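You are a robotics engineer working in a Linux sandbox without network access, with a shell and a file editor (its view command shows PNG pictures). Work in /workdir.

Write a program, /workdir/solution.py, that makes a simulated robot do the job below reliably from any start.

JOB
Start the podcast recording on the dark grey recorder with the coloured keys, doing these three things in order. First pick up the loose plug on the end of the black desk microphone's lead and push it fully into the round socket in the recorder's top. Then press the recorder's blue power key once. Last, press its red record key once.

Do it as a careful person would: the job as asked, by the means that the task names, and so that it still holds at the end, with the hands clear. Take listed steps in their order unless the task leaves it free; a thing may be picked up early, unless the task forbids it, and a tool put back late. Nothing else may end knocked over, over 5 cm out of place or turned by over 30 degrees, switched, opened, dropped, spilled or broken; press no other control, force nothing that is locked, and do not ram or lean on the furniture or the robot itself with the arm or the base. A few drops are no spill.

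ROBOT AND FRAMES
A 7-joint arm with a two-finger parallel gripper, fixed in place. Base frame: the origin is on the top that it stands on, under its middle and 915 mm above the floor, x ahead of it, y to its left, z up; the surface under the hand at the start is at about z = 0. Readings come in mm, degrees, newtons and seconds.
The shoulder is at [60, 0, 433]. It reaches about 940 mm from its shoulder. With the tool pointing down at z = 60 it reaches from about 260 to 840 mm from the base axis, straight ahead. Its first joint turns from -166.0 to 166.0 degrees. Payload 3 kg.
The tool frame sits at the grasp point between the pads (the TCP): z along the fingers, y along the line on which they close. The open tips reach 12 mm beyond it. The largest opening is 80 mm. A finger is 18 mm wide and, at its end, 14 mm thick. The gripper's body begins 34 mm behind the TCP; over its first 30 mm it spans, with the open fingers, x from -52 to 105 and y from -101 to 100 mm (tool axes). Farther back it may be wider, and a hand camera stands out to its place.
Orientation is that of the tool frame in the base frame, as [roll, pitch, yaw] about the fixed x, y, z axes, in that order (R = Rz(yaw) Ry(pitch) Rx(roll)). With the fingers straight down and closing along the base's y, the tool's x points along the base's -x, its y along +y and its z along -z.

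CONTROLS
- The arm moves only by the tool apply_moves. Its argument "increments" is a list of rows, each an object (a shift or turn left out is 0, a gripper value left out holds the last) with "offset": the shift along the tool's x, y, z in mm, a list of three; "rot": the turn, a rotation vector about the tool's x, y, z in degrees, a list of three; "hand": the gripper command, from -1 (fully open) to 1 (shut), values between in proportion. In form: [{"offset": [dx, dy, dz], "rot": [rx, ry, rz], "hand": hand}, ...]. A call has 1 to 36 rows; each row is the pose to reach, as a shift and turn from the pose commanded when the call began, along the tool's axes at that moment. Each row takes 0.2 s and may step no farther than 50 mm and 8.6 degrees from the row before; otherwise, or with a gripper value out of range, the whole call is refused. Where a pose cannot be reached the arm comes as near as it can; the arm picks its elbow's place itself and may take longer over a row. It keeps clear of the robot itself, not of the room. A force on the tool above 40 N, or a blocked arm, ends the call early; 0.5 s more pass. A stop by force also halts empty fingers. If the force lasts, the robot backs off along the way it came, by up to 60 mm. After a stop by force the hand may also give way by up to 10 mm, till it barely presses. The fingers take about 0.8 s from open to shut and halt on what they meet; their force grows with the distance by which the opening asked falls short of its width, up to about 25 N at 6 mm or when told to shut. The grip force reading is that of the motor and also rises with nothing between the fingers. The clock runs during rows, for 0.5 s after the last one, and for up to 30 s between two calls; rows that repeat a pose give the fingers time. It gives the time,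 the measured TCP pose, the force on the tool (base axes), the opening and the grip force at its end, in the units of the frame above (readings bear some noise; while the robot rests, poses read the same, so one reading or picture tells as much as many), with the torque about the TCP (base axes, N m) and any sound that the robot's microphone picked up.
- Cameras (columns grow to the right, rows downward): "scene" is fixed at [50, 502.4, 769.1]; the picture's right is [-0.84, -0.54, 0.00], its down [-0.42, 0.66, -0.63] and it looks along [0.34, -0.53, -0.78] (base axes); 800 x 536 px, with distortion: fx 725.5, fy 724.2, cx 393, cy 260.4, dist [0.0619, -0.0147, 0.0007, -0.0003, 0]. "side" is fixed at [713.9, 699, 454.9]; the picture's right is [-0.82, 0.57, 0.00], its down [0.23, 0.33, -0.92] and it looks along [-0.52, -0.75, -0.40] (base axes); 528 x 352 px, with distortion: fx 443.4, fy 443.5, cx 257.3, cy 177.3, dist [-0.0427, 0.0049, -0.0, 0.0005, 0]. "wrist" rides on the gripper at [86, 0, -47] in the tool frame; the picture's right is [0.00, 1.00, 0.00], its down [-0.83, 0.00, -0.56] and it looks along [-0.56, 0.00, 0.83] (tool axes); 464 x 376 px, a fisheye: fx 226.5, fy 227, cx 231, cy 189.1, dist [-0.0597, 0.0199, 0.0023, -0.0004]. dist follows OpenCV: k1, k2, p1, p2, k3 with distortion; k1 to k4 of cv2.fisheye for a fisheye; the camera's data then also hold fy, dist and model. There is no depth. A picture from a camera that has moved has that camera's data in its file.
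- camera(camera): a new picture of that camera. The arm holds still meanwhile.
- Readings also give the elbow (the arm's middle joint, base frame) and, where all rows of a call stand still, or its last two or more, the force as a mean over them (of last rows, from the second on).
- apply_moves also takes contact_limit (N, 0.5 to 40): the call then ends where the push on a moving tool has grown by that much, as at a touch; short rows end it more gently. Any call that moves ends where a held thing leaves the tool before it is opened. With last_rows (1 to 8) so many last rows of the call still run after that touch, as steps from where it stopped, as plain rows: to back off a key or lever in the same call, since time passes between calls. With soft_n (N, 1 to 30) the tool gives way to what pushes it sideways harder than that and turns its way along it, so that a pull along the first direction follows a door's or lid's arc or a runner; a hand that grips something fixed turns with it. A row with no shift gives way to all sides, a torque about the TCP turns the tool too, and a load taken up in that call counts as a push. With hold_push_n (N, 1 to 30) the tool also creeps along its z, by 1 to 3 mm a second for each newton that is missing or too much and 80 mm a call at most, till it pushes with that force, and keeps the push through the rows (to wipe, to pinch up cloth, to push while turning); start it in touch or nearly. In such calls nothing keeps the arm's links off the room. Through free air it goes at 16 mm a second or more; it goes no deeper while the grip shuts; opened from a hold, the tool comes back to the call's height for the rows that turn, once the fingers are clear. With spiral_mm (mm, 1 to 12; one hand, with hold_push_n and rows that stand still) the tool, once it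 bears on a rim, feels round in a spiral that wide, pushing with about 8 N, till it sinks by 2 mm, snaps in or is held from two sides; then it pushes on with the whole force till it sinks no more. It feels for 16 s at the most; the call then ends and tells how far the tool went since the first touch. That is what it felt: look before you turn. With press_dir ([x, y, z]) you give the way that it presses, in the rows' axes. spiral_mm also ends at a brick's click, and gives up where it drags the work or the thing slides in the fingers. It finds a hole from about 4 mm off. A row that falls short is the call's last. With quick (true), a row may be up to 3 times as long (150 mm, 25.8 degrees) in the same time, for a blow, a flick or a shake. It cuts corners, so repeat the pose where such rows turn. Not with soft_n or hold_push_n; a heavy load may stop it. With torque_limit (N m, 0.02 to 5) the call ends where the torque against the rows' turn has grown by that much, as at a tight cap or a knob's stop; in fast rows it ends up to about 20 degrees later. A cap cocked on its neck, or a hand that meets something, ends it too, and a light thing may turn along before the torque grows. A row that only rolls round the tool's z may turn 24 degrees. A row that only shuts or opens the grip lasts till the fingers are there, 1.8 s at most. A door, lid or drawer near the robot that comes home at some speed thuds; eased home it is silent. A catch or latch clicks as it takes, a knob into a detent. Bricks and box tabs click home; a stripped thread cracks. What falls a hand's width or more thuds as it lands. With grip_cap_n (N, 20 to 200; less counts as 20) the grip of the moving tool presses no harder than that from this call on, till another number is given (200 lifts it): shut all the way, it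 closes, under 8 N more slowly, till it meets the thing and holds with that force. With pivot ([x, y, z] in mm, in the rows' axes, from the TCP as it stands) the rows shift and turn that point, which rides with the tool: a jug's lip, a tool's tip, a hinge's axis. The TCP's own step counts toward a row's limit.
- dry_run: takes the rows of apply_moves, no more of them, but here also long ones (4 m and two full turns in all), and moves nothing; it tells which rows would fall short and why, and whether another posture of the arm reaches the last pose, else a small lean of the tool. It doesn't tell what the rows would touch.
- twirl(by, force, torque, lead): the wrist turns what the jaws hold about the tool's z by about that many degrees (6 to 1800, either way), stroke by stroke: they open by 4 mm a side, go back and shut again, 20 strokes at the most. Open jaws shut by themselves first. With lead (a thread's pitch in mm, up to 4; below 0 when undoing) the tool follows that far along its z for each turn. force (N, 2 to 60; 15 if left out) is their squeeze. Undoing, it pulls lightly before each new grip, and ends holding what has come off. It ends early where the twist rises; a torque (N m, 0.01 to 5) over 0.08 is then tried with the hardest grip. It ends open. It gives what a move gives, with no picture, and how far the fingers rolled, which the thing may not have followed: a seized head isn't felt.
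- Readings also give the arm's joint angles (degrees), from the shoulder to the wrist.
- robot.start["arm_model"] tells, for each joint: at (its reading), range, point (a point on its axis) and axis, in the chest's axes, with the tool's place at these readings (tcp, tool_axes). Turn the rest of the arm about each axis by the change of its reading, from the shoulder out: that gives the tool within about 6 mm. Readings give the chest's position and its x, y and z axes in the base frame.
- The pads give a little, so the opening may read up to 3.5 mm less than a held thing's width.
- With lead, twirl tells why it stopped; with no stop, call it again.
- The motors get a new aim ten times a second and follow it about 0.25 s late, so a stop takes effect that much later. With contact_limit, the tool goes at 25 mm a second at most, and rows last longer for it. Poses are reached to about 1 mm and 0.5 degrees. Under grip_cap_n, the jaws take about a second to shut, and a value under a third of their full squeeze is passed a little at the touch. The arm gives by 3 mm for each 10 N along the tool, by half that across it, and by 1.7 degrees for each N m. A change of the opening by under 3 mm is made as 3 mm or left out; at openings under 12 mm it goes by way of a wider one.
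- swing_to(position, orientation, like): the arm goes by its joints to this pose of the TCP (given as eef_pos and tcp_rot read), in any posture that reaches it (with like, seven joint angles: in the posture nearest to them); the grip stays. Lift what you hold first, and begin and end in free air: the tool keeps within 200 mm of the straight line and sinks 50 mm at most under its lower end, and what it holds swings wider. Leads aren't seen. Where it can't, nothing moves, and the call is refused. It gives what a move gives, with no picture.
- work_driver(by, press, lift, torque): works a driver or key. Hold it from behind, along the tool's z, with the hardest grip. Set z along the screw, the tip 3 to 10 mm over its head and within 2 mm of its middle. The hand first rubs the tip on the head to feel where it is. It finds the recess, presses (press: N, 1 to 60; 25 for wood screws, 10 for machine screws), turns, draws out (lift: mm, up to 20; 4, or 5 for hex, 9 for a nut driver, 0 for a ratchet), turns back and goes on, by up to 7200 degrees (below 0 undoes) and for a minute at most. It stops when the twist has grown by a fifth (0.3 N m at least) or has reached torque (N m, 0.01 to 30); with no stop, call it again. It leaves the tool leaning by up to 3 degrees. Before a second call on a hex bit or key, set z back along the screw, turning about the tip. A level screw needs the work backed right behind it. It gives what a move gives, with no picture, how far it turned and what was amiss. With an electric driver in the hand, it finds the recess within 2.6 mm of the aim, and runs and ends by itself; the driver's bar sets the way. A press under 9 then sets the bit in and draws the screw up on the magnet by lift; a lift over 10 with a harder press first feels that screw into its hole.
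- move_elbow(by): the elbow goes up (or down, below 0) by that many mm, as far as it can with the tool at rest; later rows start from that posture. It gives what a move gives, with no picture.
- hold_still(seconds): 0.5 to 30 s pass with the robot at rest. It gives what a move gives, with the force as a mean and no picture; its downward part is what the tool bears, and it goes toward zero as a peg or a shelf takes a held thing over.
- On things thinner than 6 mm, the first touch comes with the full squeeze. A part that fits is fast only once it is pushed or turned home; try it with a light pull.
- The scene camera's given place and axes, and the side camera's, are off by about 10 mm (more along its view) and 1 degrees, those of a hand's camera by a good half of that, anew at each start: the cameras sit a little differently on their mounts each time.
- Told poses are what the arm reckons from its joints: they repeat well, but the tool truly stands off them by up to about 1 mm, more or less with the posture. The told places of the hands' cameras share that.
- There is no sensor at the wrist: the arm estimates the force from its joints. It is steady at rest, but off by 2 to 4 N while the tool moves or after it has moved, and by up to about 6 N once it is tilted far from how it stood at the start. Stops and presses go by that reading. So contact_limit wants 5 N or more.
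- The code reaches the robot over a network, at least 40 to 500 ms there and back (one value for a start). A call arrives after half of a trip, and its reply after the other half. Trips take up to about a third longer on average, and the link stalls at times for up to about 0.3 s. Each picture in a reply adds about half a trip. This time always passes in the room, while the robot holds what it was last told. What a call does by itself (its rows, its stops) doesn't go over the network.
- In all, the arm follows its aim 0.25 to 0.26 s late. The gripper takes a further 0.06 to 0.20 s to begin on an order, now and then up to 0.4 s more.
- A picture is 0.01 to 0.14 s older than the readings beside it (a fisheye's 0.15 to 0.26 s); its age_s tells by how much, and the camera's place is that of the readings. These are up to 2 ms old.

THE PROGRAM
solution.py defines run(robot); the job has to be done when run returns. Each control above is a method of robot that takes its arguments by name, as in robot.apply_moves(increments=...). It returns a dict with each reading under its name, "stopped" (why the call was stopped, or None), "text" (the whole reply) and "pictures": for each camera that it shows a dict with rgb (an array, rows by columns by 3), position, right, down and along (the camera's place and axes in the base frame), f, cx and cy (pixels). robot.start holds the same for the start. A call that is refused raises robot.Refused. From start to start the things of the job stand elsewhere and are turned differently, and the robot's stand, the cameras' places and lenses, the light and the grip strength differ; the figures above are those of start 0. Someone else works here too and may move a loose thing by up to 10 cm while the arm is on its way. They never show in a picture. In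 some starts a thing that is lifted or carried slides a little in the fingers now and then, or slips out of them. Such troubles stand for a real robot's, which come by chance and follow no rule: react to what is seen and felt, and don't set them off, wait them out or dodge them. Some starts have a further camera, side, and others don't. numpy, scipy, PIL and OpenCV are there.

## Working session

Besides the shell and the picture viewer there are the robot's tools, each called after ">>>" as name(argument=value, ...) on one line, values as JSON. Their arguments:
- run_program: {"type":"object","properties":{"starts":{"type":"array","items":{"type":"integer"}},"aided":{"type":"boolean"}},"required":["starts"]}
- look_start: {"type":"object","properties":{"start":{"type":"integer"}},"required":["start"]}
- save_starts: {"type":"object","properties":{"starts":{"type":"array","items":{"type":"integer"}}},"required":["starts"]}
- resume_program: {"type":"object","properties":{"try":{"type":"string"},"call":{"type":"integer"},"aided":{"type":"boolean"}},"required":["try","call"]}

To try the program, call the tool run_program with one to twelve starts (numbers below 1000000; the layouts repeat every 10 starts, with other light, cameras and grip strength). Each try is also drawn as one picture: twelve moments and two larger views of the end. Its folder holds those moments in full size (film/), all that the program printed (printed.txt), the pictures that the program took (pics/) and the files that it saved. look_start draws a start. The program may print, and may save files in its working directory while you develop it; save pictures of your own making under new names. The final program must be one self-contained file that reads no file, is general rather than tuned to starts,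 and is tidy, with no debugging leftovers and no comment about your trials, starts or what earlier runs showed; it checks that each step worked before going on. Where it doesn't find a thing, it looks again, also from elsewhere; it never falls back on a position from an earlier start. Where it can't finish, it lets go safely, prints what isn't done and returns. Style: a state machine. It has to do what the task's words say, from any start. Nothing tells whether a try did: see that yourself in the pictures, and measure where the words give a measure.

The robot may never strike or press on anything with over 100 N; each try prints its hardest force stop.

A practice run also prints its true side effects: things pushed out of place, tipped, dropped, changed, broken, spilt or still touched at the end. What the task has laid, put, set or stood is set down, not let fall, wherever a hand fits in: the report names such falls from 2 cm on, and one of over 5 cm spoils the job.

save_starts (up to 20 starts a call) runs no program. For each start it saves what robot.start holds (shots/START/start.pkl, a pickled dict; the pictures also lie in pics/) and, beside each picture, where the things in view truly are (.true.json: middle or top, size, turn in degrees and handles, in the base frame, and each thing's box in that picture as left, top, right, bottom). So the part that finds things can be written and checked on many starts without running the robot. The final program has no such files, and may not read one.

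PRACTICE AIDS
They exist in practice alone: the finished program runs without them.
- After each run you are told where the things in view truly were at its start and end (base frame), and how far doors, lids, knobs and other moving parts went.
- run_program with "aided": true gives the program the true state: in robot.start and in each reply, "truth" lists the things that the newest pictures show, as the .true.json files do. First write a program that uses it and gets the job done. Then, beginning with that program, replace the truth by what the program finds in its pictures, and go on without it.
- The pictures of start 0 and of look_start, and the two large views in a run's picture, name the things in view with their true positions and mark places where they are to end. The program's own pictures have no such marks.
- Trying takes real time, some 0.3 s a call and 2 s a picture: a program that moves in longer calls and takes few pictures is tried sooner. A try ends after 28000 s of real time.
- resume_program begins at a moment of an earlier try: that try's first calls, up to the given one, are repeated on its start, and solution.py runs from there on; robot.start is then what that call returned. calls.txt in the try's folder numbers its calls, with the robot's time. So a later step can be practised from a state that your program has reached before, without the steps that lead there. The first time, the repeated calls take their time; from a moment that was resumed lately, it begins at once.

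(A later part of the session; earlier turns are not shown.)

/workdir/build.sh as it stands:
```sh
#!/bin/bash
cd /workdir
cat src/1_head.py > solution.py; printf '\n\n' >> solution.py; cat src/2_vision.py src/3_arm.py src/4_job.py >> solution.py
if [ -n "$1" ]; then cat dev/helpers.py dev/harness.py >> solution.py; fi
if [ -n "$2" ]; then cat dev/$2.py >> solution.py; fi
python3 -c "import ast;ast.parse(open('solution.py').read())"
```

>>> run_program(starts=[150,151,152,153,154,155,156,157,158,159])

```text
start 150: the program ran to its end; ended at 157 s after 78 calls; force stops 0; side effects: none; picture: runs/026_start150/film.png
truly, at the start (base frame, mm): microphone plug middle [283.0, 266.0, 25.0], turned 177.0 degrees; podcast recorder middle [467.0, 142.0, 30.0], turned -135.0 degrees; recorder power key middle [387.0, 87.0, 44.0], slid to -0.0 (shut 0.0, open 2.0); record key middle [414.0, 173.0, 44.0], slid to -0.0 (shut 0.0, open 2.0); desk fader middle [486.0, 249.0, 51.0], slid to 0.0 (shut 0.0, open 70.0); radio fader middle [455.0, 217.0, 51.0], slid to 0.0 (shut 0.0, open 70.0); erase key middle [443.0, 144.0, 44.0], slid to -0.0 (shut 0.0, open 2.0); stop key middle [385.0, 145.0, 44.0], slid to -0.0 (shut 0.0, open 2.0); play key middle [357.0, 117.0, 44.0], slid to -0.0 (shut 0.0, open 2.0); foam windscreen middle [279.0, -3.0, 212.0], turned -135.0 degrees; desk microphone cord middle [313.0, 100.0, 23.0]; desk microphone middle [279.0, -3.0, 108.0], turned -135.0 degrees; podcast recorder cord middle [643.0, -31.0, 20.0]
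truly, at the end (base frame, mm): microphone plug middle [569.0, 166.0, 70.0], turned -143.0 degrees; podcast recorder middle [467.0, 142.0, 30.0], turned -135.0 degrees; recorder power key middle [387.0, 87.0, 44.0], slid to -0.0 (shut 0.0, open 2.0); record key middle [414.0, 173.0, 44.0], slid to -0.0 (shut 0.0, open 2.0); radio fader middle [455.0, 217.0, 51.0], slid to 0.0 (shut 0.0, open 70.0); erase key middle [443.0, 144.0, 44.0], slid to -0.0 (shut 0.0, open 2.0); stop key middle [385.0, 145.0, 44.0], slid to -0.0 (shut 0.0, open 2.0); desk microphone cord middle [440.0, 67.0, 59.0]; play key middle [357.0, 117.0, 44.0], slid to -0.0 (shut 0.0, open 2.0); desk fader middle [486.0, 249.0, 51.0], slid to 0.0 (shut 0.0, open 70.0); foam windscreen middle [279.0, -3.0, 212.0], turned -135.0 degrees; desk microphone middle [279.0, -3.0, 108.0], turned -135.0 degrees; lid middle [566.0, -170.0, 210.0], turned -135.0 degrees; podcast recorder cord middle [643.0, -31.0, 20.0]; water bottle middle [566.0, -170.0, 107.0], turned -135.0 degrees; podcast recorder plug middle [734.0, -98.0, 130.0], turned -135.0 degrees
truly, parts that move: recorder power key slides from 0 (shut) to 2 (open) mm: -0 at the start, -0 to -0 on the way, -0 at the end; record key slides from 0 (shut) to 2 (open) mm: -0 at the start, -0 to -0 on the way, -0 at the end; desk fader slides from 0 (shut) to 70 (open) mm: 0 at the start, 0 to 0 on the way, 0 at the end; radio fader slides from 0 (shut) to 70 (open) mm: 0 at the start, 0 to 0 on the way, 0 at the end; erase key slides from 0 (shut) to 2 (open) mm: -0 at the start, -0 to -0 on the way, -0 at the end; stop key slides from 0 (shut) to 2 (open) mm: -0 at the start, -0 to -0 on the way, -0 at the end; play key slides from 0 (shut) to 2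 (open) mm: -0 at the start, -0 to -0 on the way, -0 at the end
The microphone is plugged in, and the power key and the record key have each been pressed once.

start 151: the program ran to its end; ended at 158 s after 79 calls; force stops 0; side effects: none; picture: runs/026_start151/film.png
truly, at the start (base frame, mm): microphone plug middle [255.0, 250.0, 26.0], turned -165.0 degrees; podcast recorder middle [502.0, 106.0, 30.0], turned -135.0 degrees; recorder power key middle [422.0, 52.0, 44.0], slid to -0.0 (shut 0.0, open 2.0); record key middle [449.0, 138.0, 44.0], slid to -0.0 (shut 0.0, open 2.0); desk fader middle [522.0, 214.0, 51.0], slid to 0.0 (shut 0.0, open 70.0); radio fader middle [490.0, 182.0, 51.0], slid to 0.0 (shut 0.0, open 70.0); stop key middle [421.0, 110.0, 44.0], slid to -0.0 (shut 0.0, open 2.0); play key middle [392.0, 81.0, 44.0], slid to -0.0 (shut 0.0, open 2.0); erase key middle [479.0, 108.0, 44.0], slid to -0.0 (shut 0.0, open 2.0); desk microphone cord middle [315.0, 75.0, 23.0]; foam windscreen middle [315.0, -39.0, 212.0], turned -135.0 degrees
truly, at the end (base frame, mm): microphone plug middle [604.0, 131.0, 70.0], turned -155.0 degrees; podcast recorder middle [502.0, 106.0, 30.0], turned -135.0 degrees; recorder power key middle [422.0, 52.0, 44.0], slid to -0.0 (shut 0.0, open 2.0); record key middle [449.0, 138.0, 44.0], slid to -0.0 (shut 0.0, open 2.0); radio fader middle [490.0, 182.0, 51.0], slid to 0.0 (shut 0.0, open 70.0); erase key middle [479.0, 108.0, 44.0], slid to -0.0 (shut 0.0, open 2.0); stop key middle [421.0, 110.0, 44.0], slid to -0.0 (shut 0.0, open 2.0); play key middle [392.0, 81.0, 44.0], slid to -0.0 (shut 0.0, open 2.0); desk fader middle [522.0, 214.0, 51.0], slid to 0.0 (shut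 0.0, open 70.0); desk microphone cord middle [486.0, 17.0, 63.0]; foam windscreen middle [315.0, -39.0, 212.0], turned -135.0 degrees; desk microphone middle [315.0, -39.0, 108.0], turned -135.0 degrees; lid middle [601.0, -205.0, 210.0], turned -135.0 degrees; podcast recorder cord middle [679.0, -67.0, 20.0]; water bottle middle [601.0, -205.0, 107.0], turned -135.0 degrees; tool cabinet top drawer middle [308.0, 109.0, -150.0], slid to 0.0 (shut 0.0, open 430.0)
truly, parts that move: recorder power key slides from 0 (shut) to 2 (open) mm: -0 at the start, -0 to -0 on the way, -0 at the end; record key slides from 0 (shut) to 2 (open) mm: -0 at the start, -0 to -0 on the way, -0 at the end; desk fader slides from 0 (shut) to 70 (open) mm: 0 at the start, 0 to 0 on the way, 0 at the end; radio fader slides from 0 (shut) to 70 (open) mm: 0 at the start, 0 to 0 on the way, 0 at the end; stop key slides from 0 (shut) to 2 (open) mm: -0 at the start, -0 to -0 on the way, -0 at the end; play key slides from 0 (shut) to 2 (open) mm: -0 at the start, -0 to -0 on the way, -0 at the end; erase key slides from 0 (shut) to 2 (open) mm: -0 at the start, -0 to -0 on the way, -0 at the end; tool cabinet top drawer slides from 0 (shut) to 430 (open) mm: 0 at the start, 0 to 0 on the way, 0 at the end
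The microphone is plugged in, and the power key and the record key have each been pressed once.

start 152: the program ran to its end; ended at 225 s after 120 calls; force stops 0; side effects: none; picture: runs/026_start152/film.png
truly, at the start (base frame, mm): microphone plug middle [252.0, 213.0, 25.0], turned 45.0 degrees; podcast recorder middle [467.0, 142.0, 30.0], turned -135.0 degrees; recorder power key middle [387.0, 87.0, 44.0], slid to -0.0 (shut 0.0, open 2.0); record key middle [414.0, 173.0, 44.0], slid to -0.0 (shut 0.0, open 2.0); desk fader middle [486.0, 249.0, 51.0], slid to 0.0 (shut 0.0, open 70.0); radio fader middle [455.0, 217.0, 51.0], slid to 0.0 (shut 0.0, open 70.0); erase key middle [443.0, 144.0, 44.0], slid to -0.0 (shut 0.0, open 2.0); stop key middle [385.0, 145.0, 44.0], slid to -0.0 (shut 0.0, open 2.0); play key middle [357.0, 117.0, 44.0], slid to -0.0 (shut 0.0, open 2.0); desk microphone cord middle [350.0, 87.0, 45.0]; foam windscreen middle [279.0, -3.0, 212.0], turned -135.0 degrees; desk microphone middle [279.0, -3.0, 108.0], turned -135.0 degrees
truly, at the end (base frame, mm): microphone plug middle [569.0, 166.0, 70.0], turned -72.0 degrees; podcast recorder middle [467.0, 141.0, 30.0], turned -135.0 degrees; recorder power key middle [387.0, 87.0, 44.0], slid to -0.0 (shut 0.0, open 2.0); record key middle [414.0, 173.0, 44.0], slid to -0.0 (shut 0.0, open 2.0); radio fader middle [455.0, 217.0, 51.0], slid to 0.0 (shut 0.0, open 70.0); erase key middle [443.0, 144.0, 44.0], slid to -0.0 (shut 0.0, open 2.0); stop key middle [385.0, 145.0, 44.0], slid to -0.0 (shut 0.0, open 2.0); play key middle [357.0, 117.0, 44.0], slid to -0.0 (shut 0.0, open 2.0); desk fader middle [486.0, 249.0, 51.0], slid to 0.0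 (shut 0.0, open 70.0); foam windscreen middle [279.0, -3.0, 212.0], turned -135.0 degrees; desk microphone cord middle [487.0, 27.0, 39.0]; desk microphone middle [279.0, -3.0, 108.0], turned -135.0 degrees; lid middle [566.0, -170.0, 210.0], turned -135.0 degrees; podcast recorder cord middle [643.0, -31.0, 20.0]; water bottle middle [566.0, -170.0, 107.0], turned -135.0 degrees; tool cabinet top drawer middle [273.0, 144.0, -150.0], slid to 0.0 (shut 0.0, open 430.0)
truly, parts that move: recorder power key slides from 0 (shut) to 2 (open) mm: -0 at the start, -0 to -0 on the way, -0 at the end; record key slides from 0 (shut) to 2 (open) mm: -0 at the start, -0 to -0 on the way, -0 at the end; desk fader slides from 0 (shut) to 70 (open) mm: 0 at the start, 0 to 0 on the way, 0 at the end; radio fader slides from 0 (shut) to 70 (open) mm: 0 at the start, 0 to 0 on the way, 0 at the end; erase key slides from 0 (shut) to 2 (open) mm: -0 at the start, -0 to -0 on the way, -0 at the end; stop key slides from 0 (shut) to 2 (open) mm: -0 at the start, -0 to -0 on the way, -0 at the end; play key slides from 0 (shut) to 2 (open) mm: -0 at the start, -0 to -0 on the way, -0 at the end; tool cabinet top drawer slides from 0 (shut) to 430 (open) mm: 0 at the start, 0 to 0 on the way, 0 at the end
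Interrupted in lift: stopped in row 6: the held thing left the tool; the commanded pose is now the measured one
The microphone is plugged in, and the power key and the record key have each been pressed once.

start 153: the program ran to its end; ended at 144 s after 77 calls; force stops 0; side effects: none; picture: runs/026_start153/film.png
truly, at the start (base frame, mm): microphone plug middle [56.0, 642.0, 27.0], turned 174.0 degrees; podcast recorder middle [280.0, 530.0, 30.0], turned -90.0 degrees; recorder power key middle [262.0, 435.0, 44.0], slid to -0.0 (shut 0.0, open 2.0); record key middle [220.0, 515.0, 44.0], slid to -0.0 (shut 0.0, open 2.0); foam windscreen middle [250.0, 295.0, 212.0], turned -90.0 degrees; desk microphone middle [250.0, 295.0, 108.0], turned -90.0 degrees; play key middle [220.0, 435.0, 44.0], slid to -0.0 (shut 0.0, open 2.0); desk microphone cord middle [207.0, 476.0, 46.0]; stop key middle [220.0, 475.0, 44.0], slid to -0.0 (shut 0.0, open 2.0); erase key middle [262.0, 515.0, 44.0], slid to -0.0 (shut 0.0, open 2.0); radio fader middle [218.0, 575.0, 51.0], slid to 0.0 (shut 0.0, open 70.0); desk fader middle [218.0, 620.0, 51.0], slid to 0.0 (shut 0.0, open 70.0); lid middle [570.0, 380.0, 210.0], turned -90.0 degrees; shop pomade tin middle [540.0, 290.0, 491.0], turned -90.0 degrees; bench disinfectant jar lid middle [560.0, 250.0, 256.0], turned -90.0 degrees; shop pomade tin lid middle [540.0, 290.0, 500.0], turned -90.0 degrees
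truly, at the end (base frame, mm): microphone plug middle [335.0, 620.0, 70.0], turned 166.0 degrees; podcast recorder middle [280.0, 530.0, 30.0], turned -90.0 degrees; recorder power key middle [262.0, 435.0, 44.0], slid to -0.0 (shut 0.0, open 2.0); record key middle [220.0, 515.0, 44.0], slid to -0.0 (shut 0.0, open 2.0); radio fader middle [218.0, 575.0, 51.0], slid to 0.0 (shut 0.0, open 70.0); erase key middle [262.0, 515.0, 44.0], slid to -0.0 (shut 0.0, open 2.0); stop key middle [220.0, 475.0, 44.0], slid to -0.0 (shut 0.0, open 2.0); play key middle [220.0, 435.0, 44.0], slid to -0.0 (shut 0.0, open 2.0); desk fader middle [218.0, 620.0, 51.0], slid to 0.0 (shut 0.0, open 70.0); foam windscreen middle [250.0, 295.0, 212.0], turned -90.0 degrees; desk microphone cord middle [385.0, 458.0, 74.0]; desk microphone middle [250.0, 295.0, 108.0], turned -90.0 degrees; lid middle [570.0, 380.0, 210.0], turned -90.0 degrees; podcast recorder cord middle [527.0, 533.0, 20.0]; water bottle middle [570.0, 380.0, 107.0], turned -90.0 degrees; tool cabinet top drawer middle [141.0, 395.0, -150.0], slid to 0.0 (shut 0.0, open 430.0)
truly, parts that move: recorder power key slides from 0 (shut) to 2 (open) mm: -0 at the start, -0 to -0 on the way, -0 at the end; record key slides from 0 (shut) to 2 (open) mm: -0 at the start, -0 to -0 on the way, -0 at the end; play key slides from 0 (shut) to 2 (open) mm: -0 at the start, -0 to -0 on the way, -0 at the end; stop key slides from 0 (shut) to 2 (open) mm: -0 at the start, -0 to -0 on the way, -0 at the end; erase key slides from 0 (shut) to 2 (open) mm: -0 at the start, -0 to -0 on the way, -0 at the end; radio fader slides from 0 (shut) to 70 (open) mm: 0 at the start, 0 to 0 on the way, 0 at the end; desk fader slides from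 0 (shut) to 70 (open) mm: 0 at the start, 0 to 0 on the way, 0 at the end; tool cabinet top drawer slides from 0 (shut) to 430 (open) mm: 0 at the start, 0 to 0 on the way, 0 at the end
The microphone is plugged in, and the power key and the record key have each been pressed once.

start 154: the program ran to its end; ended at 154 s after 83 calls; force stops 0; side effects: none; picture: runs/026_start154/film.png
truly, at the start (base frame, mm): microphone plug middle [288.0, 227.0, 25.0], turned 51.0 degrees; podcast recorder middle [502.0, 106.0, 30.0], turned -135.0 degrees; recorder power key middle [422.0, 52.0, 44.0], slid to -0.0 (shut 0.0, open 2.0); record key middle [449.0, 138.0, 44.0], slid to -0.0 (shut 0.0, open 2.0); desk fader middle [522.0, 214.0, 51.0], slid to 0.0 (shut 0.0, open 70.0); radio fader middle [490.0, 182.0, 51.0], slid to 0.0 (shut 0.0, open 70.0); erase key middle [479.0, 108.0, 44.0], slid to -0.0 (shut 0.0, open 2.0); stop key middle [421.0, 110.0, 44.0], slid to -0.0 (shut 0.0, open 2.0); play key middle [392.0, 81.0, 44.0], slid to -0.0 (shut 0.0, open 2.0); desk microphone cord middle [371.0, 76.0, 44.0]; foam windscreen middle [315.0, -39.0, 212.0], turned -135.0 degrees; desk microphone middle [315.0, -39.0, 108.0], turned -135.0 degrees
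truly, at the end (base frame, mm): microphone plug middle [605.0, 130.0, 70.0], turned -67.0 degrees; podcast recorder middle [502.0, 106.0, 30.0], turned -135.0 degrees; recorder power key middle [422.0, 52.0, 44.0], slid to -0.0 (shut 0.0, open 2.0); record key middle [449.0, 138.0, 44.0], slid to -0.0 (shut 0.0, open 2.0); radio fader middle [490.0, 182.0, 51.0], slid to 0.0 (shut 0.0, open 70.0); erase key middle [479.0, 108.0, 44.0], slid to -0.0 (shut 0.0, open 2.0); stop key middle [421.0, 110.0, 44.0], slid to -0.0 (shut 0.0, open 2.0); play key middle [392.0, 81.0, 44.0], slid to -0.0 (shut 0.0, open 2.0); desk microphone cord middle [479.0, 31.0, 57.0]; desk fader middle [522.0, 214.0, 51.0], slid to 0.0 (shut 0.0, open 70.0); foam windscreen middle [315.0, -39.0, 212.0], turned -135.0 degrees; desk microphone middle [315.0, -39.0, 108.0], turned -135.0 degrees; lid middle [601.0, -205.0, 210.0], turned -135.0 degrees; podcast recorder cord middle [679.0, -66.0, 20.0]; water bottle middle [601.0, -205.0, 107.0], turned -135.0 degrees; tool cabinet top drawer middle [308.0, 109.0, -150.0], slid to 0.0 (shut 0.0, open 430.0)
truly, parts that move: recorder power key slides from 0 (shut) to 2 (open) mm: -0 at the start, -0 to -0 on the way, -0 at the end; record key slides from 0 (shut) to 2 (open) mm: -0 at the start, -0 to -0 on the way, -0 at the end; desk fader slides from 0 (shut) to 70 (open) mm: 0 at the start, 0 to 0 on the way, 0 at the end; radio fader slides from 0 (shut) to 70 (open) mm: 0 at the start, 0 to 0 on the way, 0 at the end; erase key slides from 0 (shut) to 2 (open) mm: -0 at the start, -0 to -0 on the way, -0 at the end; stop key slides from 0 (shut) to 2 (open) mm: -0 at the start, -0 to -0 on the way, -0 at the end; play key slides from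 0 (shut) to 2 (open) mm: -0 at the start, -0 to -0 on the way, -0 at the end; tool cabinet top drawer slides from 0 (shut) to 430 (open) mm: 0 at the start, 0 to 0 on the way, 0 at the end
The microphone is plugged in, and the power key and the record key have each been pressed once.

start 155: the program ran to its end; ended at 276 s after 130 calls; force stops 0; side effects: none; picture: runs/026_start155/film.png
truly, at the start (base frame, mm): microphone plug middle [297.0, 409.0, 25.0], turned 39.0 degrees; podcast recorder middle [643.0, 248.0, 30.0], turned -135.0 degrees; recorder power key middle [564.0, 193.0, 44.0], slid to -0.0 (shut 0.0, open 2.0); record key middle [590.0, 279.0, 44.0], slid to -0.0 (shut 0.0, open 2.0); foam windscreen middle [456.0, 103.0, 212.0], turned -135.0 degrees; desk microphone middle [456.0, 103.0, 108.0], turned -135.0 degrees; play key middle [534.0, 223.0, 44.0], slid to -0.0 (shut 0.0, open 2.0); stop key middle [562.0, 251.0, 44.0], slid to -0.0 (shut 0.0, open 2.0); erase key middle [620.0, 250.0, 44.0], slid to -0.0 (shut 0.0, open 2.0); desk microphone cord middle [418.0, 234.0, 34.0]; lid middle [742.0, -63.0, 210.0], turned -135.0 degrees; bench disinfectant jar lid middle [643.0, -148.0, 256.0], turned -135.0 degrees; shop pomade tin middle [658.0, -106.0, 491.0], turned -135.0 degrees; radio fader middle [631.0, 323.0, 51.0], slid to 0.0 (shut 0.0, open 70.0); shop pomade tin lid middle [658.0, -106.0, 500.0], turned -135.0 degrees; glass middle [506.0, -95.0, 46.0], turned -135.0 degrees
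truly, at the end (base frame, mm): microphone plug middle [746.0, 272.0, 70.0], turned -20.0 degrees; podcast recorder middle [643.0, 248.0, 30.0], turned -135.0 degrees; recorder power key middle [564.0, 193.0, 44.0], slid to -0.0 (shut 0.0, open 2.0); record key middle [590.0, 279.0, 44.0], slid to -0.0 (shut 0.0, open 2.0); radio fader middle [631.0, 323.0, 51.0], slid to 0.0 (shut 0.0, open 70.0); erase key middle [620.0, 250.0, 44.0], slid to -0.0 (shut 0.0, open 2.0); stop key middle [562.0, 251.0, 44.0], slid to -0.0 (shut 0.0, open 2.0); desk microphone cord middle [592.0, 185.0, 60.0]; play key middle [534.0, 223.0, 44.0], slid to -0.0 (shut 0.0, open 2.0); desk fader middle [663.0, 355.0, 51.0], slid to 0.0 (shut 0.0, open 70.0); foam windscreen middle [456.0, 103.0, 212.0], turned -135.0 degrees; desk microphone middle [456.0, 103.0, 108.0], turned -135.0 degrees; lid middle [742.0, -63.0, 210.0], turned -135.0 degrees; podcast recorder cord middle [820.0, 75.0, 20.0]; water bottle middle [742.0, -63.0, 107.0], turned -135.0 degrees; tool cabinet top drawer middle [450.0, 251.0, -150.0], slid to 0.0 (shut 0.0, open 430.0)
truly, parts that move: recorder power key slides from 0 (shut) to 2 (open) mm: -0 at the start, -0 to -0 on the way, -0 at the end; record key slides from 0 (shut) to 2 (open) mm: -0 at the start, -0 to -0 on the way, -0 at the end; play key slides from 0 (shut) to 2 (open) mm: -0 at the start, -0 to -0 on the way, -0 at the end; stop key slides from 0 (shut) to 2 (open) mm: -0 at the start, -0 to -0 on the way, -0 at the end; erase key slides from 0 (shut) to 2 (open) mm: -0 at the start, -0 to -0 on the way, -0 at the end; radio fader slides from 0 (shut) to 70 (open) mm: 0 at the start, 0 to 0 on the way, 0 at the end; desk fader slides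 from 0 (shut) to 70 (open) mm: 0 at the start, 0 to 0 on the way, 0 at the end; tool cabinet top drawer slides from 0 (shut) to 430 (open) mm: 0 at the start, 0 to 0 on the way, 0 at the end
The microphone is plugged in, and the power key and the record key have each been pressed once.

start 156: the program ran to its end; ended at 146 s after 79 calls; force stops 0; side effects: none; picture: runs/026_start156/film.png
truly, at the start (base frame, mm): microphone plug middle [336.0, 211.0, 25.0], turned 69.0 degrees; podcast recorder middle [431.0, 35.0, 30.0], turned -135.0 degrees; recorder power key middle [351.0, -19.0, 44.0], slid to -0.0 (shut 0.0, open 2.0); record key middle [378.0, 67.0, 44.0], slid to -0.0 (shut 0.0, open 2.0); desk fader middle [451.0, 143.0, 51.0], slid to 0.0 (shut 0.0, open 70.0); radio fader middle [419.0, 111.0, 51.0], slid to 0.0 (shut 0.0, open 70.0); erase key middle [408.0, 38.0, 44.0], slid to -0.0 (shut 0.0, open 2.0); stop key middle [350.0, 39.0, 44.0], slid to -0.0 (shut 0.0, open 2.0); desk microphone cord middle [341.0, 17.0, 52.0]; play key middle [322.0, 11.0, 44.0], slid to -0.0 (shut 0.0, open 2.0)
truly, at the end (base frame, mm): microphone plug middle [534.0, 60.0, 70.0], turned 29.0 degrees; podcast recorder middle [431.0, 36.0, 30.0], turned -135.0 degrees; recorder power key middle [351.0, -19.0, 44.0], slid to -0.0 (shut 0.0, open 2.0); record key middle [378.0, 67.0, 44.0], slid to -0.0 (shut 0.0, open 2.0); radio fader middle [419.0, 111.0, 51.0], slid to 0.0 (shut 0.0, open 70.0); erase key middle [408.0, 38.0, 44.0], slid to -0.0 (shut 0.0, open 2.0); stop key middle [350.0, 39.0, 44.0], slid to -0.0 (shut 0.0, open 2.0); play key middle [322.0, 11.0, 44.0], slid to -0.0 (shut 0.0, open 2.0); desk fader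 middle [451.0, 143.0, 51.0], slid to 0.0 (shut 0.0, open 70.0); desk microphone cord middle [446.0, -69.0, 75.0]; foam windscreen middle [244.0, -110.0, 212.0], turned -135.0 degrees; desk microphone middle [244.0, -110.0, 108.0], turned -135.0 degrees; podcast recorder cord middle [608.0, -137.0, 20.0]; water bottle middle [530.0, -276.0, 107.0], turned -135.0 degrees; tool cabinet top drawer middle [237.0, 38.0, -150.0], slid to 0.0 (shut 0.0, open 430.0); podcast recorder plug middle [699.0, -204.0, 130.0], turned -135.0 degrees
truly, parts that move: recorder power key slides from 0 (shut) to 2 (open) mm: -0 at the start, -0 to -0 on the way, -0 at the end; record key slides from 0 (shut) to 2 (open) mm: -0 at the start, -0 to -0 on the way, -0 at the end; desk fader slides from 0 (shut) to 70 (open) mm: 0 at the start, 0 to 0 on the way, 0 at the end; radio fader slides from 0 (shut) to 70 (open) mm: 0 at the start, 0 to 0 on the way, 0 at the end; erase key slides from 0 (shut) to 2 (open) mm: -0 at the start, -0 to -0 on the way, -0 at the end; stop key slides from 0 (shut) to 2 (open) mm: -0 at the start, -0 to -0 on the way, -0 at the end; play key slides from 0 (shut) to 2 (open) mm: -0 at the start, -0 to -0 on the way, -0 at the end; tool cabinet top drawer slides from 0 (shut) to 430 (open) mm: 0 at the start, 0 to 0 on the way, 0 at the end
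The microphone is plugged in, and the power key and the record key have each been pressed once.

start 157: the program ran to its end; ended at 159 s after 79 calls; force stops 0; side effects: none; picture: runs/026_start157/film.png
truly, at the start (base frame, mm): microphone plug middle [240.0, 165.0, 25.0], turned -167.0 degrees; podcast recorder middle [431.0, 35.0, 30.0], turned -135.0 degrees; recorder power key middle [351.0, -19.0, 44.0], slid to -0.0 (shut 0.0, open 2.0); record key middle [378.0, 67.0, 44.0], slid to -0.0 (shut 0.0, open 2.0); desk fader middle [451.0, 143.0, 51.0], slid to 0.0 (shut 0.0, open 70.0); radio fader middle [419.0, 111.0, 51.0], slid to 0.0 (shut 0.0, open 70.0)
truly, at the end (base frame, mm): microphone plug middle [534.0, 60.0, 70.0], turned -144.0 degrees; podcast recorder middle [431.0, 35.0, 30.0], turned -135.0 degrees; recorder power key middle [351.0, -19.0, 44.0], slid to -0.0 (shut 0.0, open 2.0); record key middle [378.0, 67.0, 44.0], slid to -0.0 (shut 0.0, open 2.0); radio fader middle [419.0, 111.0, 51.0], slid to 0.0 (shut 0.0, open 70.0); erase key middle [408.0, 38.0, 44.0], slid to -0.0 (shut 0.0, open 2.0); stop key middle [350.0, 39.0, 44.0], slid to -0.0 (shut 0.0, open 2.0); desk microphone cord middle [400.0, -38.0, 60.0]; play key middle [322.0, 11.0, 44.0], slid to -0.0 (shut 0.0, open 2.0); desk fader middle [451.0, 143.0, 51.0], slid to 0.0 (shut 0.0, open 70.0); foam windscreen middle [244.0, -110.0, 212.0], turned -135.0 degrees; desk microphone middle [244.0, -110.0, 108.0], turned -135.0 degrees; lid middle [530.0, -276.0, 210.0], turned -135.0 degrees; podcast recorder cord middle [608.0, -137.0, 20.0]; water bottle middle [530.0, -276.0, 107.0], turned -135.0 degrees; tool cabinet top drawer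 middle [237.0, 38.0, -150.0], slid to 0.0 (shut 0.0, open 430.0)
truly, parts that move: recorder power key slides from 0 (shut) to 2 (open) mm: -0 at the start, -0 to -0 on the way, -0 at the end; record key slides from 0 (shut) to 2 (open) mm: -0 at the start, -0 to -0 on the way, -0 at the end; desk fader slides from 0 (shut) to 70 (open) mm: 0 at the start, 0 to 0 on the way, 0 at the end; radio fader slides from 0 (shut) to 70 (open) mm: 0 at the start, 0 to 0 on the way, 0 at the end; stop key slides from 0 (shut) to 2 (open) mm: -0 at the start, -0 to -0 on the way, -0 at the end; erase key slides from 0 (shut) to 2 (open) mm: -0 at the start, -0 to -0 on the way, -0 at the end; play key slides from 0 (shut) to 2 (open) mm: -0 at the start, -0 to -0 on the way, -0 at the end; tool cabinet top drawer slides from 0 (shut) to 430 (open) mm: 0 at the start, 0 to 0 on the way, 0 at the end
The microphone is plugged in, and the power key and the record key have each been pressed once.

start 158: the program ran to its end; ended at 164 s after 78 calls; force stops 0; side effects: none; picture: runs/026_start158/film.png
truly, at the start (base frame, mm): microphone plug middle [64.0, 460.0, 25.0], turned -1.0 degrees; podcast recorder middle [230.0, 330.0, 30.0], turned -90.0 degrees; recorder power key middle [212.0, 235.0, 44.0], slid to -0.0 (shut 0.0, open 2.0); record key middle [170.0, 315.0, 44.0], slid to -0.0 (shut 0.0, open 2.0); desk fader middle [168.0, 420.0, 51.0], slid to 0.0 (shut 0.0, open 70.0); radio fader middle [168.0, 375.0, 51.0], slid to 0.0 (shut 0.0, open 70.0); erase key middle [212.0, 315.0, 44.0], slid to -0.0 (shut 0.0, open 2.0); desk microphone cord middle [182.0, 278.0, 46.0]; stop key middle [170.0, 275.0, 44.0], slid to -0.0 (shut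 0.0, open 2.0); foam windscreen middle [200.0, 95.0, 212.0], turned -90.0 degrees; play key middle [170.0, 235.0, 44.0], slid to -0.0 (shut 0.0, open 2.0); mirror light switch middle [586.0, 480.0, 285.0], turned to 8.0 degrees (shut -8.0, open 8.0); desk microphone middle [200.0, 95.0, 108.0], turned -90.0 degrees
truly, at the end (base frame, mm): microphone plug middle [285.0, 420.0, 70.0], turned -11.0 degrees; podcast recorder middle [230.0, 330.0, 30.0], turned -90.0 degrees; recorder power key middle [212.0, 235.0, 44.0], slid to -0.0 (shut 0.0, open 2.0); record key middle [170.0, 315.0, 44.0], slid to -0.0 (shut 0.0, open 2.0); radio fader middle [168.0, 375.0, 51.0], slid to 0.0 (shut 0.0, open 70.0); erase key middle [212.0, 315.0, 44.0], slid to -0.0 (shut 0.0, open 2.0); stop key middle [170.0, 275.0, 44.0], slid to -0.0 (shut 0.0, open 2.0); play key middle [170.0, 235.0, 44.0], slid to -0.0 (shut 0.0, open 2.0); desk fader middle [168.0, 420.0, 51.0], slid to 0.0 (shut 0.0, open 70.0); foam windscreen middle [200.0, 95.0, 212.0], turned -90.0 degrees; desk microphone cord middle [337.0, 263.0, 44.0]; desk microphone middle [200.0, 95.0, 108.0], turned -90.0 degrees; lid middle [520.0, 180.0, 210.0], turned -90.0 degrees; podcast recorder cord middle [477.0, 333.0, 20.0]; water bottle middle [520.0, 180.0, 107.0], turned -90.0 degrees; podcast recorder plug middle [588.0, 350.0, 130.0], turned -90.0 degrees
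truly, parts that move: recorder power key slides from 0 (shut) to 2 (open) mm: -0 at the start, -0 to -0 on the way, -0 at the end; record key slides from 0 (shut) to 2 (open) mm: -0 at the start, -0 to -0 on the way, -0 at the end; desk fader slides from 0 (shut) to 70 (open) mm: 0 at the start, 0 to 0 on the way, 0 at the end; radio fader slides from 0 (shut) to 70 (open) mm: 0 at the start, 0 to 0 on the way, 0 at the end; erase key slides from 0 (shut) to 2 (open) mm: -0 at the start, -0 to -0 on the way, -0 at the end; stop key slides from 0 (shut) to 2 (open) mm: -0 at the start, -0 to -0 on the way, -0 at the end; play key slides from 0 (shut) to 2 (open) mm: -0 at the start, -0 to -0 on the way, -0 at the end; mirror light switch turns from -8 (shut) to 8 (open) degrees: 8 at the start, 8 to 8 on the way, 8 at the end
The microphone is plugged in, and the power key and the record key have each been pressed once.

start 159: the program ran to its end; ended at 150 s after 71 calls; force stops 0; side effects: none; picture: runs/026_start159/film.png
truly, at the start (base frame, mm): microphone plug middle [476.0, 99.0, 68.0], turned -166.0 degrees; podcast recorder middle [431.0, 35.0, 30.0], turned -135.0 degrees; recorder power key middle [351.0, -19.0, 44.0], slid to -0.0 (shut 0.0, open 2.0); record key middle [378.0, 67.0, 44.0], slid to -0.0 (shut 0.0, open 2.0); foam windscreen middle [244.0, -110.0, 212.0], turned -135.0 degrees; desk microphone middle [244.0, -110.0, 108.0], turned -135.0 degrees; bench disinfectant jar lid middle [431.0, -361.0, 256.0], turned -135.0 degrees; lid middle [530.0, -276.0, 210.0], turned -135.0 degrees; desk microphone cord middle [406.0, -64.0, 55.0]; play key middle [322.0, 11.0, 44.0], slid to -0.0 (shut 0.0, open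 2.0); green spray bottle trigger middle [72.0, -321.0, 190.0], turned to -0.0 degrees (shut 0.0, open 20.0); stop key middle [350.0, 39.0, 44.0], slid to -0.0 (shut 0.0, open 2.0); erase key middle [408.0, 37.0, 44.0], slid to -0.0 (shut 0.0, open 2.0); bench disinfectant jar middle [431.0, -361.0, 118.0], turned -135.0 degrees; glass middle [293.0, -308.0, 46.0], turned -135.0 degrees; water bottle middle [530.0, -276.0, 107.0], turned -135.0 degrees
truly, at the end (base frame, mm): microphone plug middle [534.0, 60.0, 70.0], turned -126.0 degrees; podcast recorder middle [431.0, 35.0, 30.0], turned -135.0 degrees; recorder power key middle [351.0, -19.0, 44.0], slid to -0.0 (shut 0.0, open 2.0); record key middle [378.0, 67.0, 44.0], slid to -0.0 (shut 0.0, open 2.0); radio fader middle [419.0, 111.0, 51.0], slid to 0.0 (shut 0.0, open 70.0); erase key middle [408.0, 37.0, 44.0], slid to -0.0 (shut 0.0, open 2.0); stop key middle [350.0, 39.0, 44.0], slid to -0.0 (shut 0.0, open 2.0); play key middle [322.0, 11.0, 44.0], slid to -0.0 (shut 0.0, open 2.0); desk fader middle [451.0, 143.0, 51.0], slid to 0.0 (shut 0.0, open 70.0); foam windscreen middle [244.0, -110.0, 212.0], turned -135.0 degrees; desk microphone cord middle [440.0, -92.0, 44.0]; desk microphone middle [244.0, -110.0, 108.0], turned -135.0 degrees; lid middle [530.0, -276.0, 210.0], turned -135.0 degrees; podcast recorder cord middle [608.0, -137.0, 20.0]; water bottle middle [530.0, -276.0, 107.0], turned -135.0 degrees; podcast recorder plug middle [699.0, -204.0, 130.0], turned -135.0 degrees
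truly, parts that move: recorder power key slides from 0 (shut) to 2 (open) mm: -0 at the start, -0 to -0 on the way, -0 at the end; record key slides from 0 (shut) to 2 (open) mm: -0 at the start, -0 to -0 on the way, -0 at the end; play key slides from 0 (shut) to 2 (open) mm: -0 at the start, -0 to -0 on the way, -0 at the end; green spray bottle trigger turns from 0 (shut) to 20 (open) degrees: -0 at the start, -0 to -0 on the way, -0 at the end; stop key slides from 0 (shut) to 2 (open) mm: -0 at the start, -0 to -0 on the way, -0 at the end; erase key slides from 0 (shut) to 2 (open) mm: -0 at the start, -0 to -0 on the way, -0 at the end; radio fader slides from 0 (shut) to 70 (open) mm: 0 at the start, 0 to 0 on the way, 0 at the end; desk fader slides from 0 (shut) to 70 (open) mm: 0 at the start, 0 to 0 on the way, 0 at the end
The microphone is plugged in, and the power key and the record key have each been pressed once.
```

View /workdir/runs/026_start155/film.png

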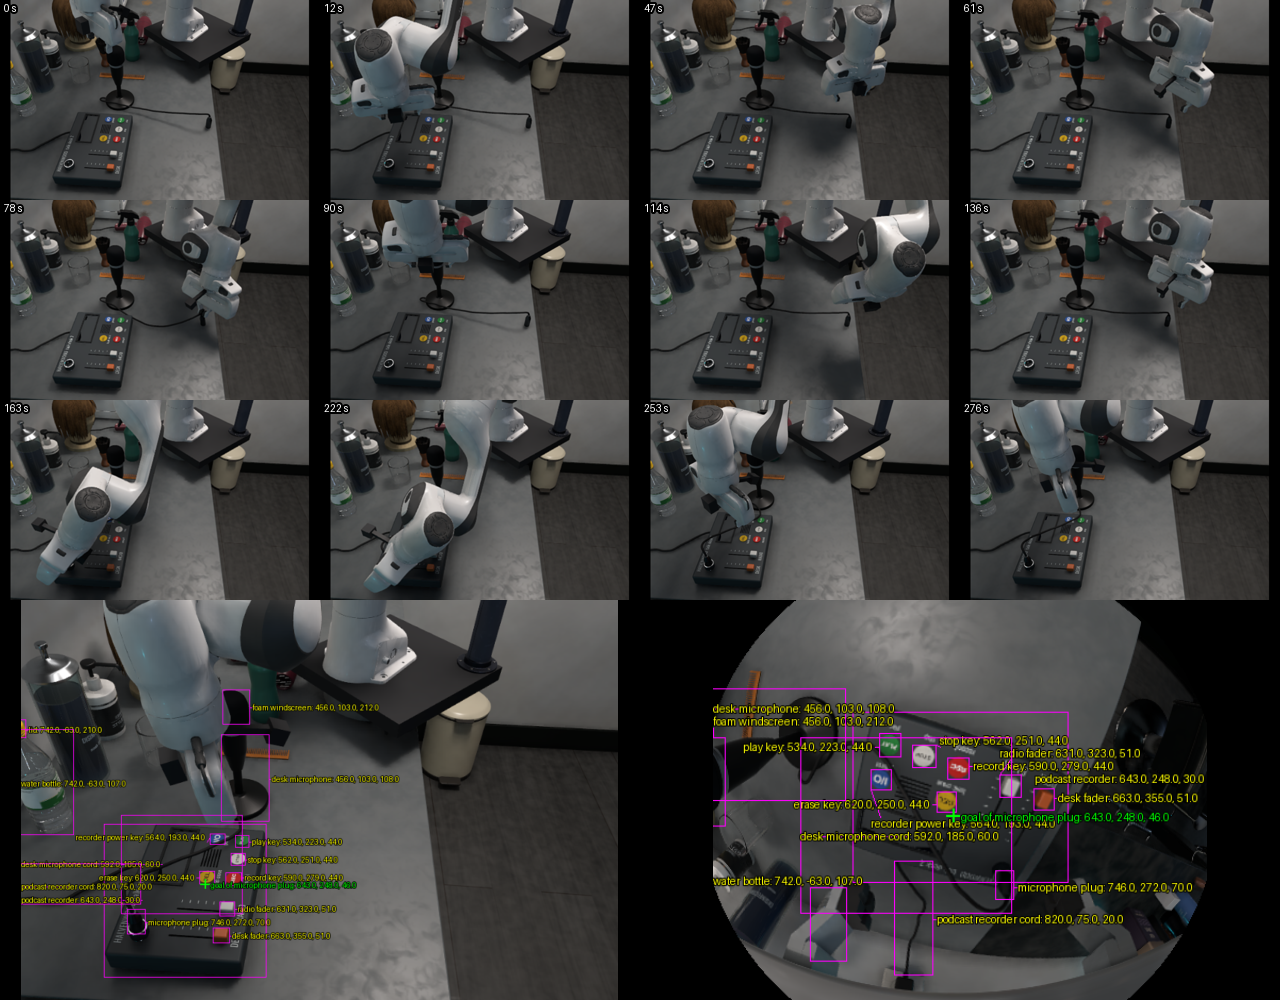

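```bash
cd /workdir; ls runs/026_start155 runs/026_start155/film; cut -c1-150 runs/026_start155/calls.txt | sed -n 28,135p | awk '{$1=$1};1' | cut -c1-110
```

```text
runs/026_start155:
calls.txt
film
film.png
pics
printed.txt
solution.py

runs/026_start155/film:
00_0s.png
01_12s.png
02_47s.png
03_61s.png
04_78s.png
05_90s.png
06_114s.png
07_136s.png
08_163s.png
09_222s.png
10_253s.png
11_276s.png
28 55.8 s camera
29 57.5 s apply_moves
30 59.1 s swing_to
31 60.5 s apply_moves
32 60.6 s camera
33 62.3 s apply_moves
34 64.5 s apply_moves
35 66.2 s apply_moves
36 67.8 s apply_moves
37 69.2 s apply_moves
38 71.2 s apply_moves
39 71.3 s camera
40 72.9 s apply_moves
41 77.5 s apply_moves
42 79.6 s apply_moves
43 83.0 s apply_moves
44 86.9 s swing_to
45 87.0 s camera
46 89.4 s swing_to
47 89.5 s camera
48 89.8 s camera
49 90.0 s camera
50 92.5 s swing_to
51 92.6 s camera
52 94.5 s swing_to
53 94.6 s camera
54 99.0 s swing_to
55 99.2 s camera
56 99.4 s camera
57 99.6 s camera
58 113.9 s swing_to
59 115.2 s apply_moves
60 115.3 s camera
61 116.5 s apply_moves
62 118.5 s swing_to
63 119.9 s apply_moves
64 120.0 s camera
65 121.5 s apply_moves
66 124.5 s swing_to
67 125.9 s apply_moves
68 126.0 s camera
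69 128.8 s camera
70 129.0 s camera
71 130.6 s apply_moves
72 132.5 s swing_to
73 133.9 s apply_moves
74 134.0 s camera
75 135.7 s apply_moves
76 137.7 s apply_moves
77 139.3 s apply_moves
78 141.0 s apply_moves
79 142.4 s apply_moves
80 144.4 s apply_moves
81 144.5 s camera
82 147.4 s apply_moves
83 150.4 s apply_moves
84 153.6 s apply_moves
85 154.8 s apply_moves
86 155.0 s camera
87 157.9 s apply_moves
88 158.0 s camera
89 161.3 s apply_moves
90 162.9 s apply_moves
91 169.2 s apply_moves
92 170.4 s apply_moves
93 187.2 s apply_moves
94 189.0 s apply_moves
95 205.8 s apply_moves
96 207.0 s apply_moves
97 221.6 s apply_moves
98 223.9 s apply_moves
99 227.7 s apply_moves
100 231.4 s swing_to
101 231.6 s camera
102 231.8 s camera
103 232.0 s camera
104 234.0 s apply_moves
105 235.4 s swing_to
106 235.5 s camera
107 237.9 s apply_moves
108 239.1 s apply_moves
109 246.4 s apply_moves
110 247.6 s apply_moves
111 249.2 s apply_moves
112 250.4 s swing_to
113 252.2 s apply_moves
114 252.3 s camera
115 252.7 s camera
116 252.9 s camera
117 255.0 s apply_moves
118 256.2 s swing_to
119 256.3 s camera
120 258.7 s apply_moves
121 266.2 s apply_moves
122 267.5 s apply_moves
123 269.1 s apply_moves
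124 271.0 s swing_to
125 273.0 s apply_moves
126 273.1 s camera
127 273.4 s camera
128 273.6 s camera
129 275.3 s swing_to
130 275.4 s camera
```

View /workdir/runs/026_start152/film.png

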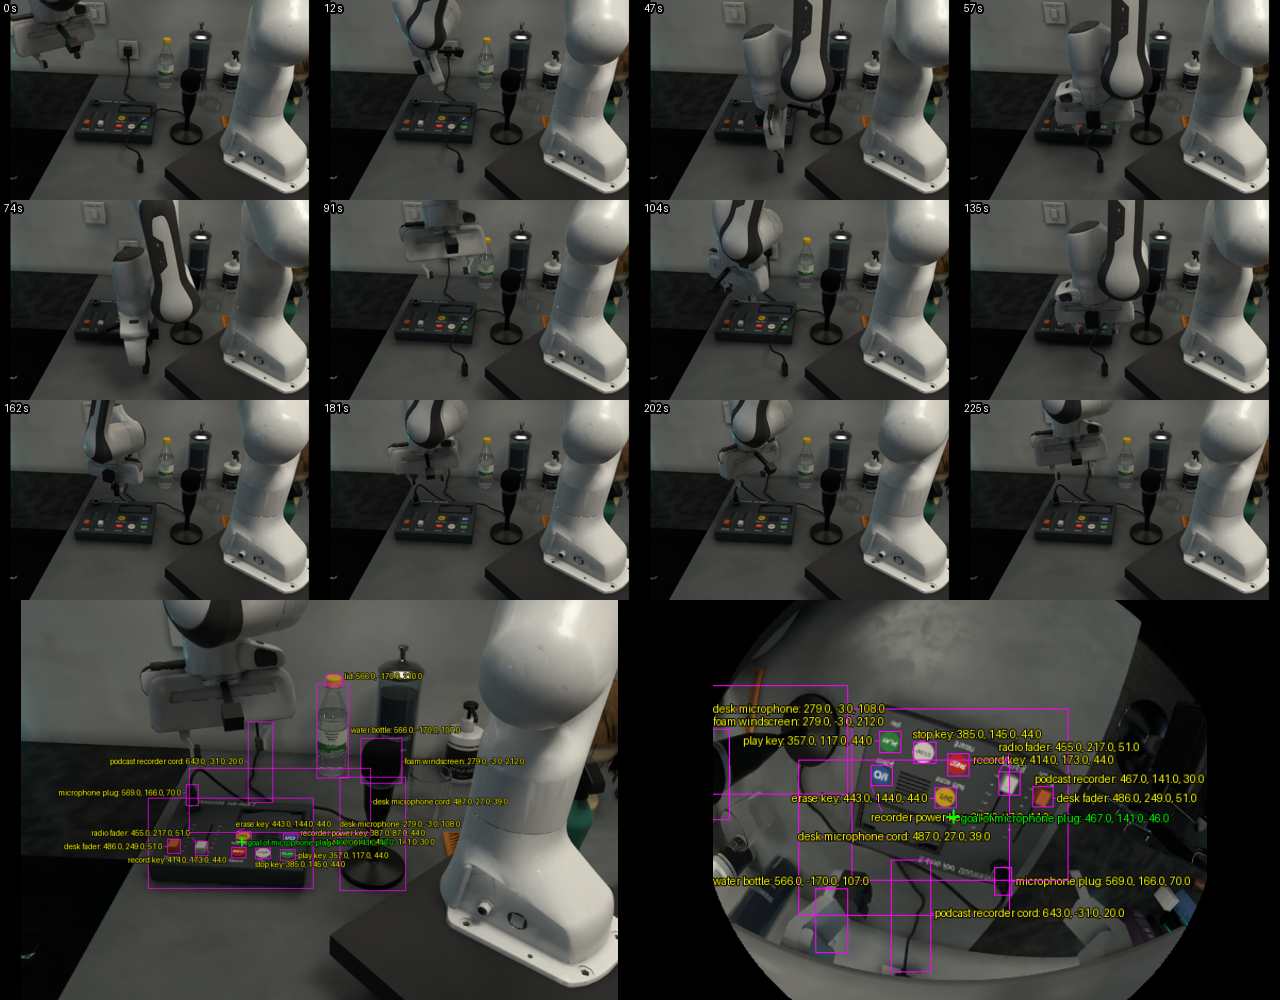

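```bash
cd /workdir; cp solution.py solution_v8_10of10.py; cp -r src src_v8; cat sm.py | head -60; cat tl.py; cat rep.py | head -60
```

```text
exec(open("rep.py").read().split("if __name__")[0])
for s in sys.argv[1:]:
    L=getlog(s); T={}; out=[]; snd=[]; last=None
    for e in L:
        if 'reply' in e:
            T={**T,**things(e['reply'])}
            if 'eef_pos' in e['reply']: last=e['reply']
            if e['reply'].get('heard'): snd.append(e['reply']['heard'])
            continue
        j=e['job']; n=e['name']; x=''; p=T.get('microphone plug')
        if n=='inspect_plug' and j.get('found'): x=' '.join('%.2f(q%.2f d%.2f l%.2f)'%tuple(f) for f in sorted(j['found'])[::-1][:1])
        if n=='inspect_plug' and e['next']=='grasp' and p:
            g=Plug(*j['plug']); x='q%.2f at%s tilt%d/%.0f err%s'%(g.quality,Recorder(*j['rec'][1:]).local(np.array(p['centre'])).round().astype(int),p['tilt'],angle_between(g.axis,UP),(g.foot+25*g.axis-p['centre']).round(1))
        if n=='grasp' and e['next']=='lift': x='pitch%.0f head%.0f'%(pitch_of(Plug(*j['grip'])),wrap(heading_and_lean(pose_of(last))[0]-j['rec'][3]))
        if n=='recover' and p: x='at%s tilt%d'%(Recorder(*j['rec'][1:]).local(np.array(p['centre'])).round().astype(int),p['tilt'])
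        if n in('lift','aim') and j.get('grip') and p:
            g=Plug(*j['grip']); P=pose_of(last); x='pitch%.0f foot%s q%.2f'%(pitch_of(g),g.foot.round(1),g.quality)+(' err%s tilt%d/%.0f'%((g.foot+25*g.axis-(np.array(p['centre'])-P.p)@P.R).round(1),p['tilt'],angle_between(P.R@g.axis,UP)))
        if n in('insert','rock') and p: x='z%.0f tilt%d'%(p['centre'][2]-25,p['tilt'])
        if e['next'] and e['next'].startswith('exc'): x+=' EXC '+e['next'][4:60]
        out.append(n.replace('_plug','').replace('press_','')+('[%s]'%' '.join([x]+snd).strip() if x or snd else '')+('{%.0fs}'%e['cpu'] if e['cpu']>8 else '')); snd=[]
    print(s,' '.join(out))
# tl.py RUN i0 i1: timeline with true plug, in recorder frame
exec(open("rep.py").read().split("if __name__")[0])
L=getlog(sys.argv[1]); T={}; rec=None; lastp=None
for i,e in enumerate(L):
    if e['kind']=='state':
        j=e['job']; rec=Recorder(*j['rec'][1:]) if j['rec'] else None; continue
    r=e['reply']; t=things(r); T={**T,**t}
    if not int(sys.argv[2])<=i<=int(sys.argv[3]): continue
    p=t.get('microphone plug'); s='plug%s t%d'%(rec.local(np.array(p['centre'])).round().astype(int),p['tilt']) if p else ''
    if s==lastp: s=''
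    elif s: lastp=s
    if 'eef_pos' in r and e['kind']!='camera':
        P=pose_of(r); h,l=heading_and_lean(P)
        print(i,e['kind'][:2],e['state'][:5],'%.0fs'%r['time_s'],rec.local(P.p).round().astype(int),'h%.0f'%wrap(h-rec.yaw),l.round().astype(int)[:2],'w%.0f'%r['gripper_width'],'F%.0f'%np.linalg.norm(r['force']),r.get('heard') or '',(r['stopped'] or '')[:40],s)
    elif s: print(i,'cam',s)
import sys,time,pickle,glob
exec(open('/workdir/src/1_head.py').read()+open('/workdir/src/2_vision.py').read()+open('/workdir/src/3_arm.py').read())
from mont import *
np.set_printoptions(precision=1,suppress=True,linewidth=200)
def things(rep):
    t=rep.get('truth') or []
    if isinstance(t,dict): t=t.get('things',t)
    return {x['name']:x for x in t}
def getlog(d): return pickle.load(open(d+'/log.pkl' if '/' in d else sorted(glob.glob(f'/workdir/runs/*_start{d}/log.pkl'))[-1],'rb'))
def pose_of(r): return Pose(np.array(r['eef_pos']),Rotation.from_euler('xyz',r['tcp_rot'],degrees=True).as_matrix())
def mount_of(d):
    v=View('wrist',d['pictures']['wrist']); R=pose_of(d).R
    return Pose((v.told.p-d['eef_pos'])@R,R.T@v.told.R)
def views_of(L):
    m=mount_of(L[0]['reply']); err=[e for e in L if e['kind']=='state'][-1]['job']['errors']; out=[]; T={}
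    for i,e in enumerate(L):
        if 'reply' in e: T={**T,**things(e['reply'])}
        if e['kind'] in('camera','start'):
            for c,p in e['reply']['pictures'].items():
                v=View(c,p,m if c=='wrist' else None,e.get('opening',80)); v.correct(err.get(c,np.zeros(6))); v.state=e.get('state','start'); v.truth=T; v.i=i; out.append(v)
    return out
class FakeArm: pass
def planner_at(L,i):
    a=FakeArm(); r=[e['reply'] for e in L[:i+1] if 'reply' in e and 'eef_pos' in e['reply']][-1]; a.pose=pose_of(r); a.joints=np.array(r['joint angles']); a.opening=r['gripper_width']
    P=Planner(a,L[0]['reply']); j=[e for e in L if e['kind']=='state' and e['name']=='survey'][-1]['job']; P.recorder=Recorder(*j['rec'][1:]); P.microphone=j['mic']; return P
def calls(L,states=None):
    T={}
    for i,e in enumerate(L):
        if 'reply' in e: T={**T,**things(e['reply'])}
        if e['kind']=='apply_moves' and (not states or e['state'] in states):
            r=e['reply']; p=T.get('microphone plug',{})
            print(i,e['state'],len(e['args']['increments']),r['time_s'],r['eef_pos'],r['tcp_rot'],'F',r['force'],'w',r['gripper_width'],r.get('heard') or '',(r['stopped'] or '')[:70],p.get('centre'),p.get('tilt'))
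def pics(d,states=None,name='a',n=5,w=380):
    V=[v for v in views_of(getlog(d)) if not states or v.state in states]
    save(tile([lab(gam(v.lens['rgb']),f'{v.i} {v.state}') for v in V],n,w),name)
if __name__=='__main__':
    if sys.argv[1]=='calls': calls(getlog(sys.argv[2]),sys.argv[3:])
    elif sys.argv[1]=='pics': pics(sys.argv[2],sys.argv[3:])
    elif sys.argv[1]=='ev':
        L=getlog(sys.argv[2]); T={}; rec=None
        for i,e in enumerate(L):
            if e['kind']=='state':
                j=e['job']; rec=Recorder(*j['rec'][1:]) if j['rec'] else None
                if int(sys.argv[3])<=i<=int(sys.argv[4]): print(i,'==',e['name'],'->',e['next'][:30] if e['next'] else None,'mic',rec.local(j['mic'])[:2] if j['mic'] is not None else None,'cands',[(rec.local(c[0]+25*c[1]).round().astype(int).tolist(),round(float(c[1][2]),1),round(float(c[2]),2)) for c in j['candidates']])
                continue
            r=e['reply']; T={**T,**things(r)}
            if int(sys.argv[3])<=i<=int(sys.argv[4]) and e['kind'] in('apply_moves','swing_to'):
                P=pose_of(r); h,l=heading_and_lean(P)
                print(i,e['kind'][:5],e['state'][:5],rec.local(P.p).round().astype(int),'h%.0f'%wrap(h-rec.yaw),l.round().astype(int),'q',np.round(r['joint angles']).astype(int),'F',r['force'],r.get('heard') or '',(r['stopped'] or '')[:40],'mic',rec.local(np.array(T['desk microphone']['centre']))[:2].round() if 'desk microphone' in T else '')
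```

```bash
cd /workdir; ./build.sh dev
```

```text
(no output)
```

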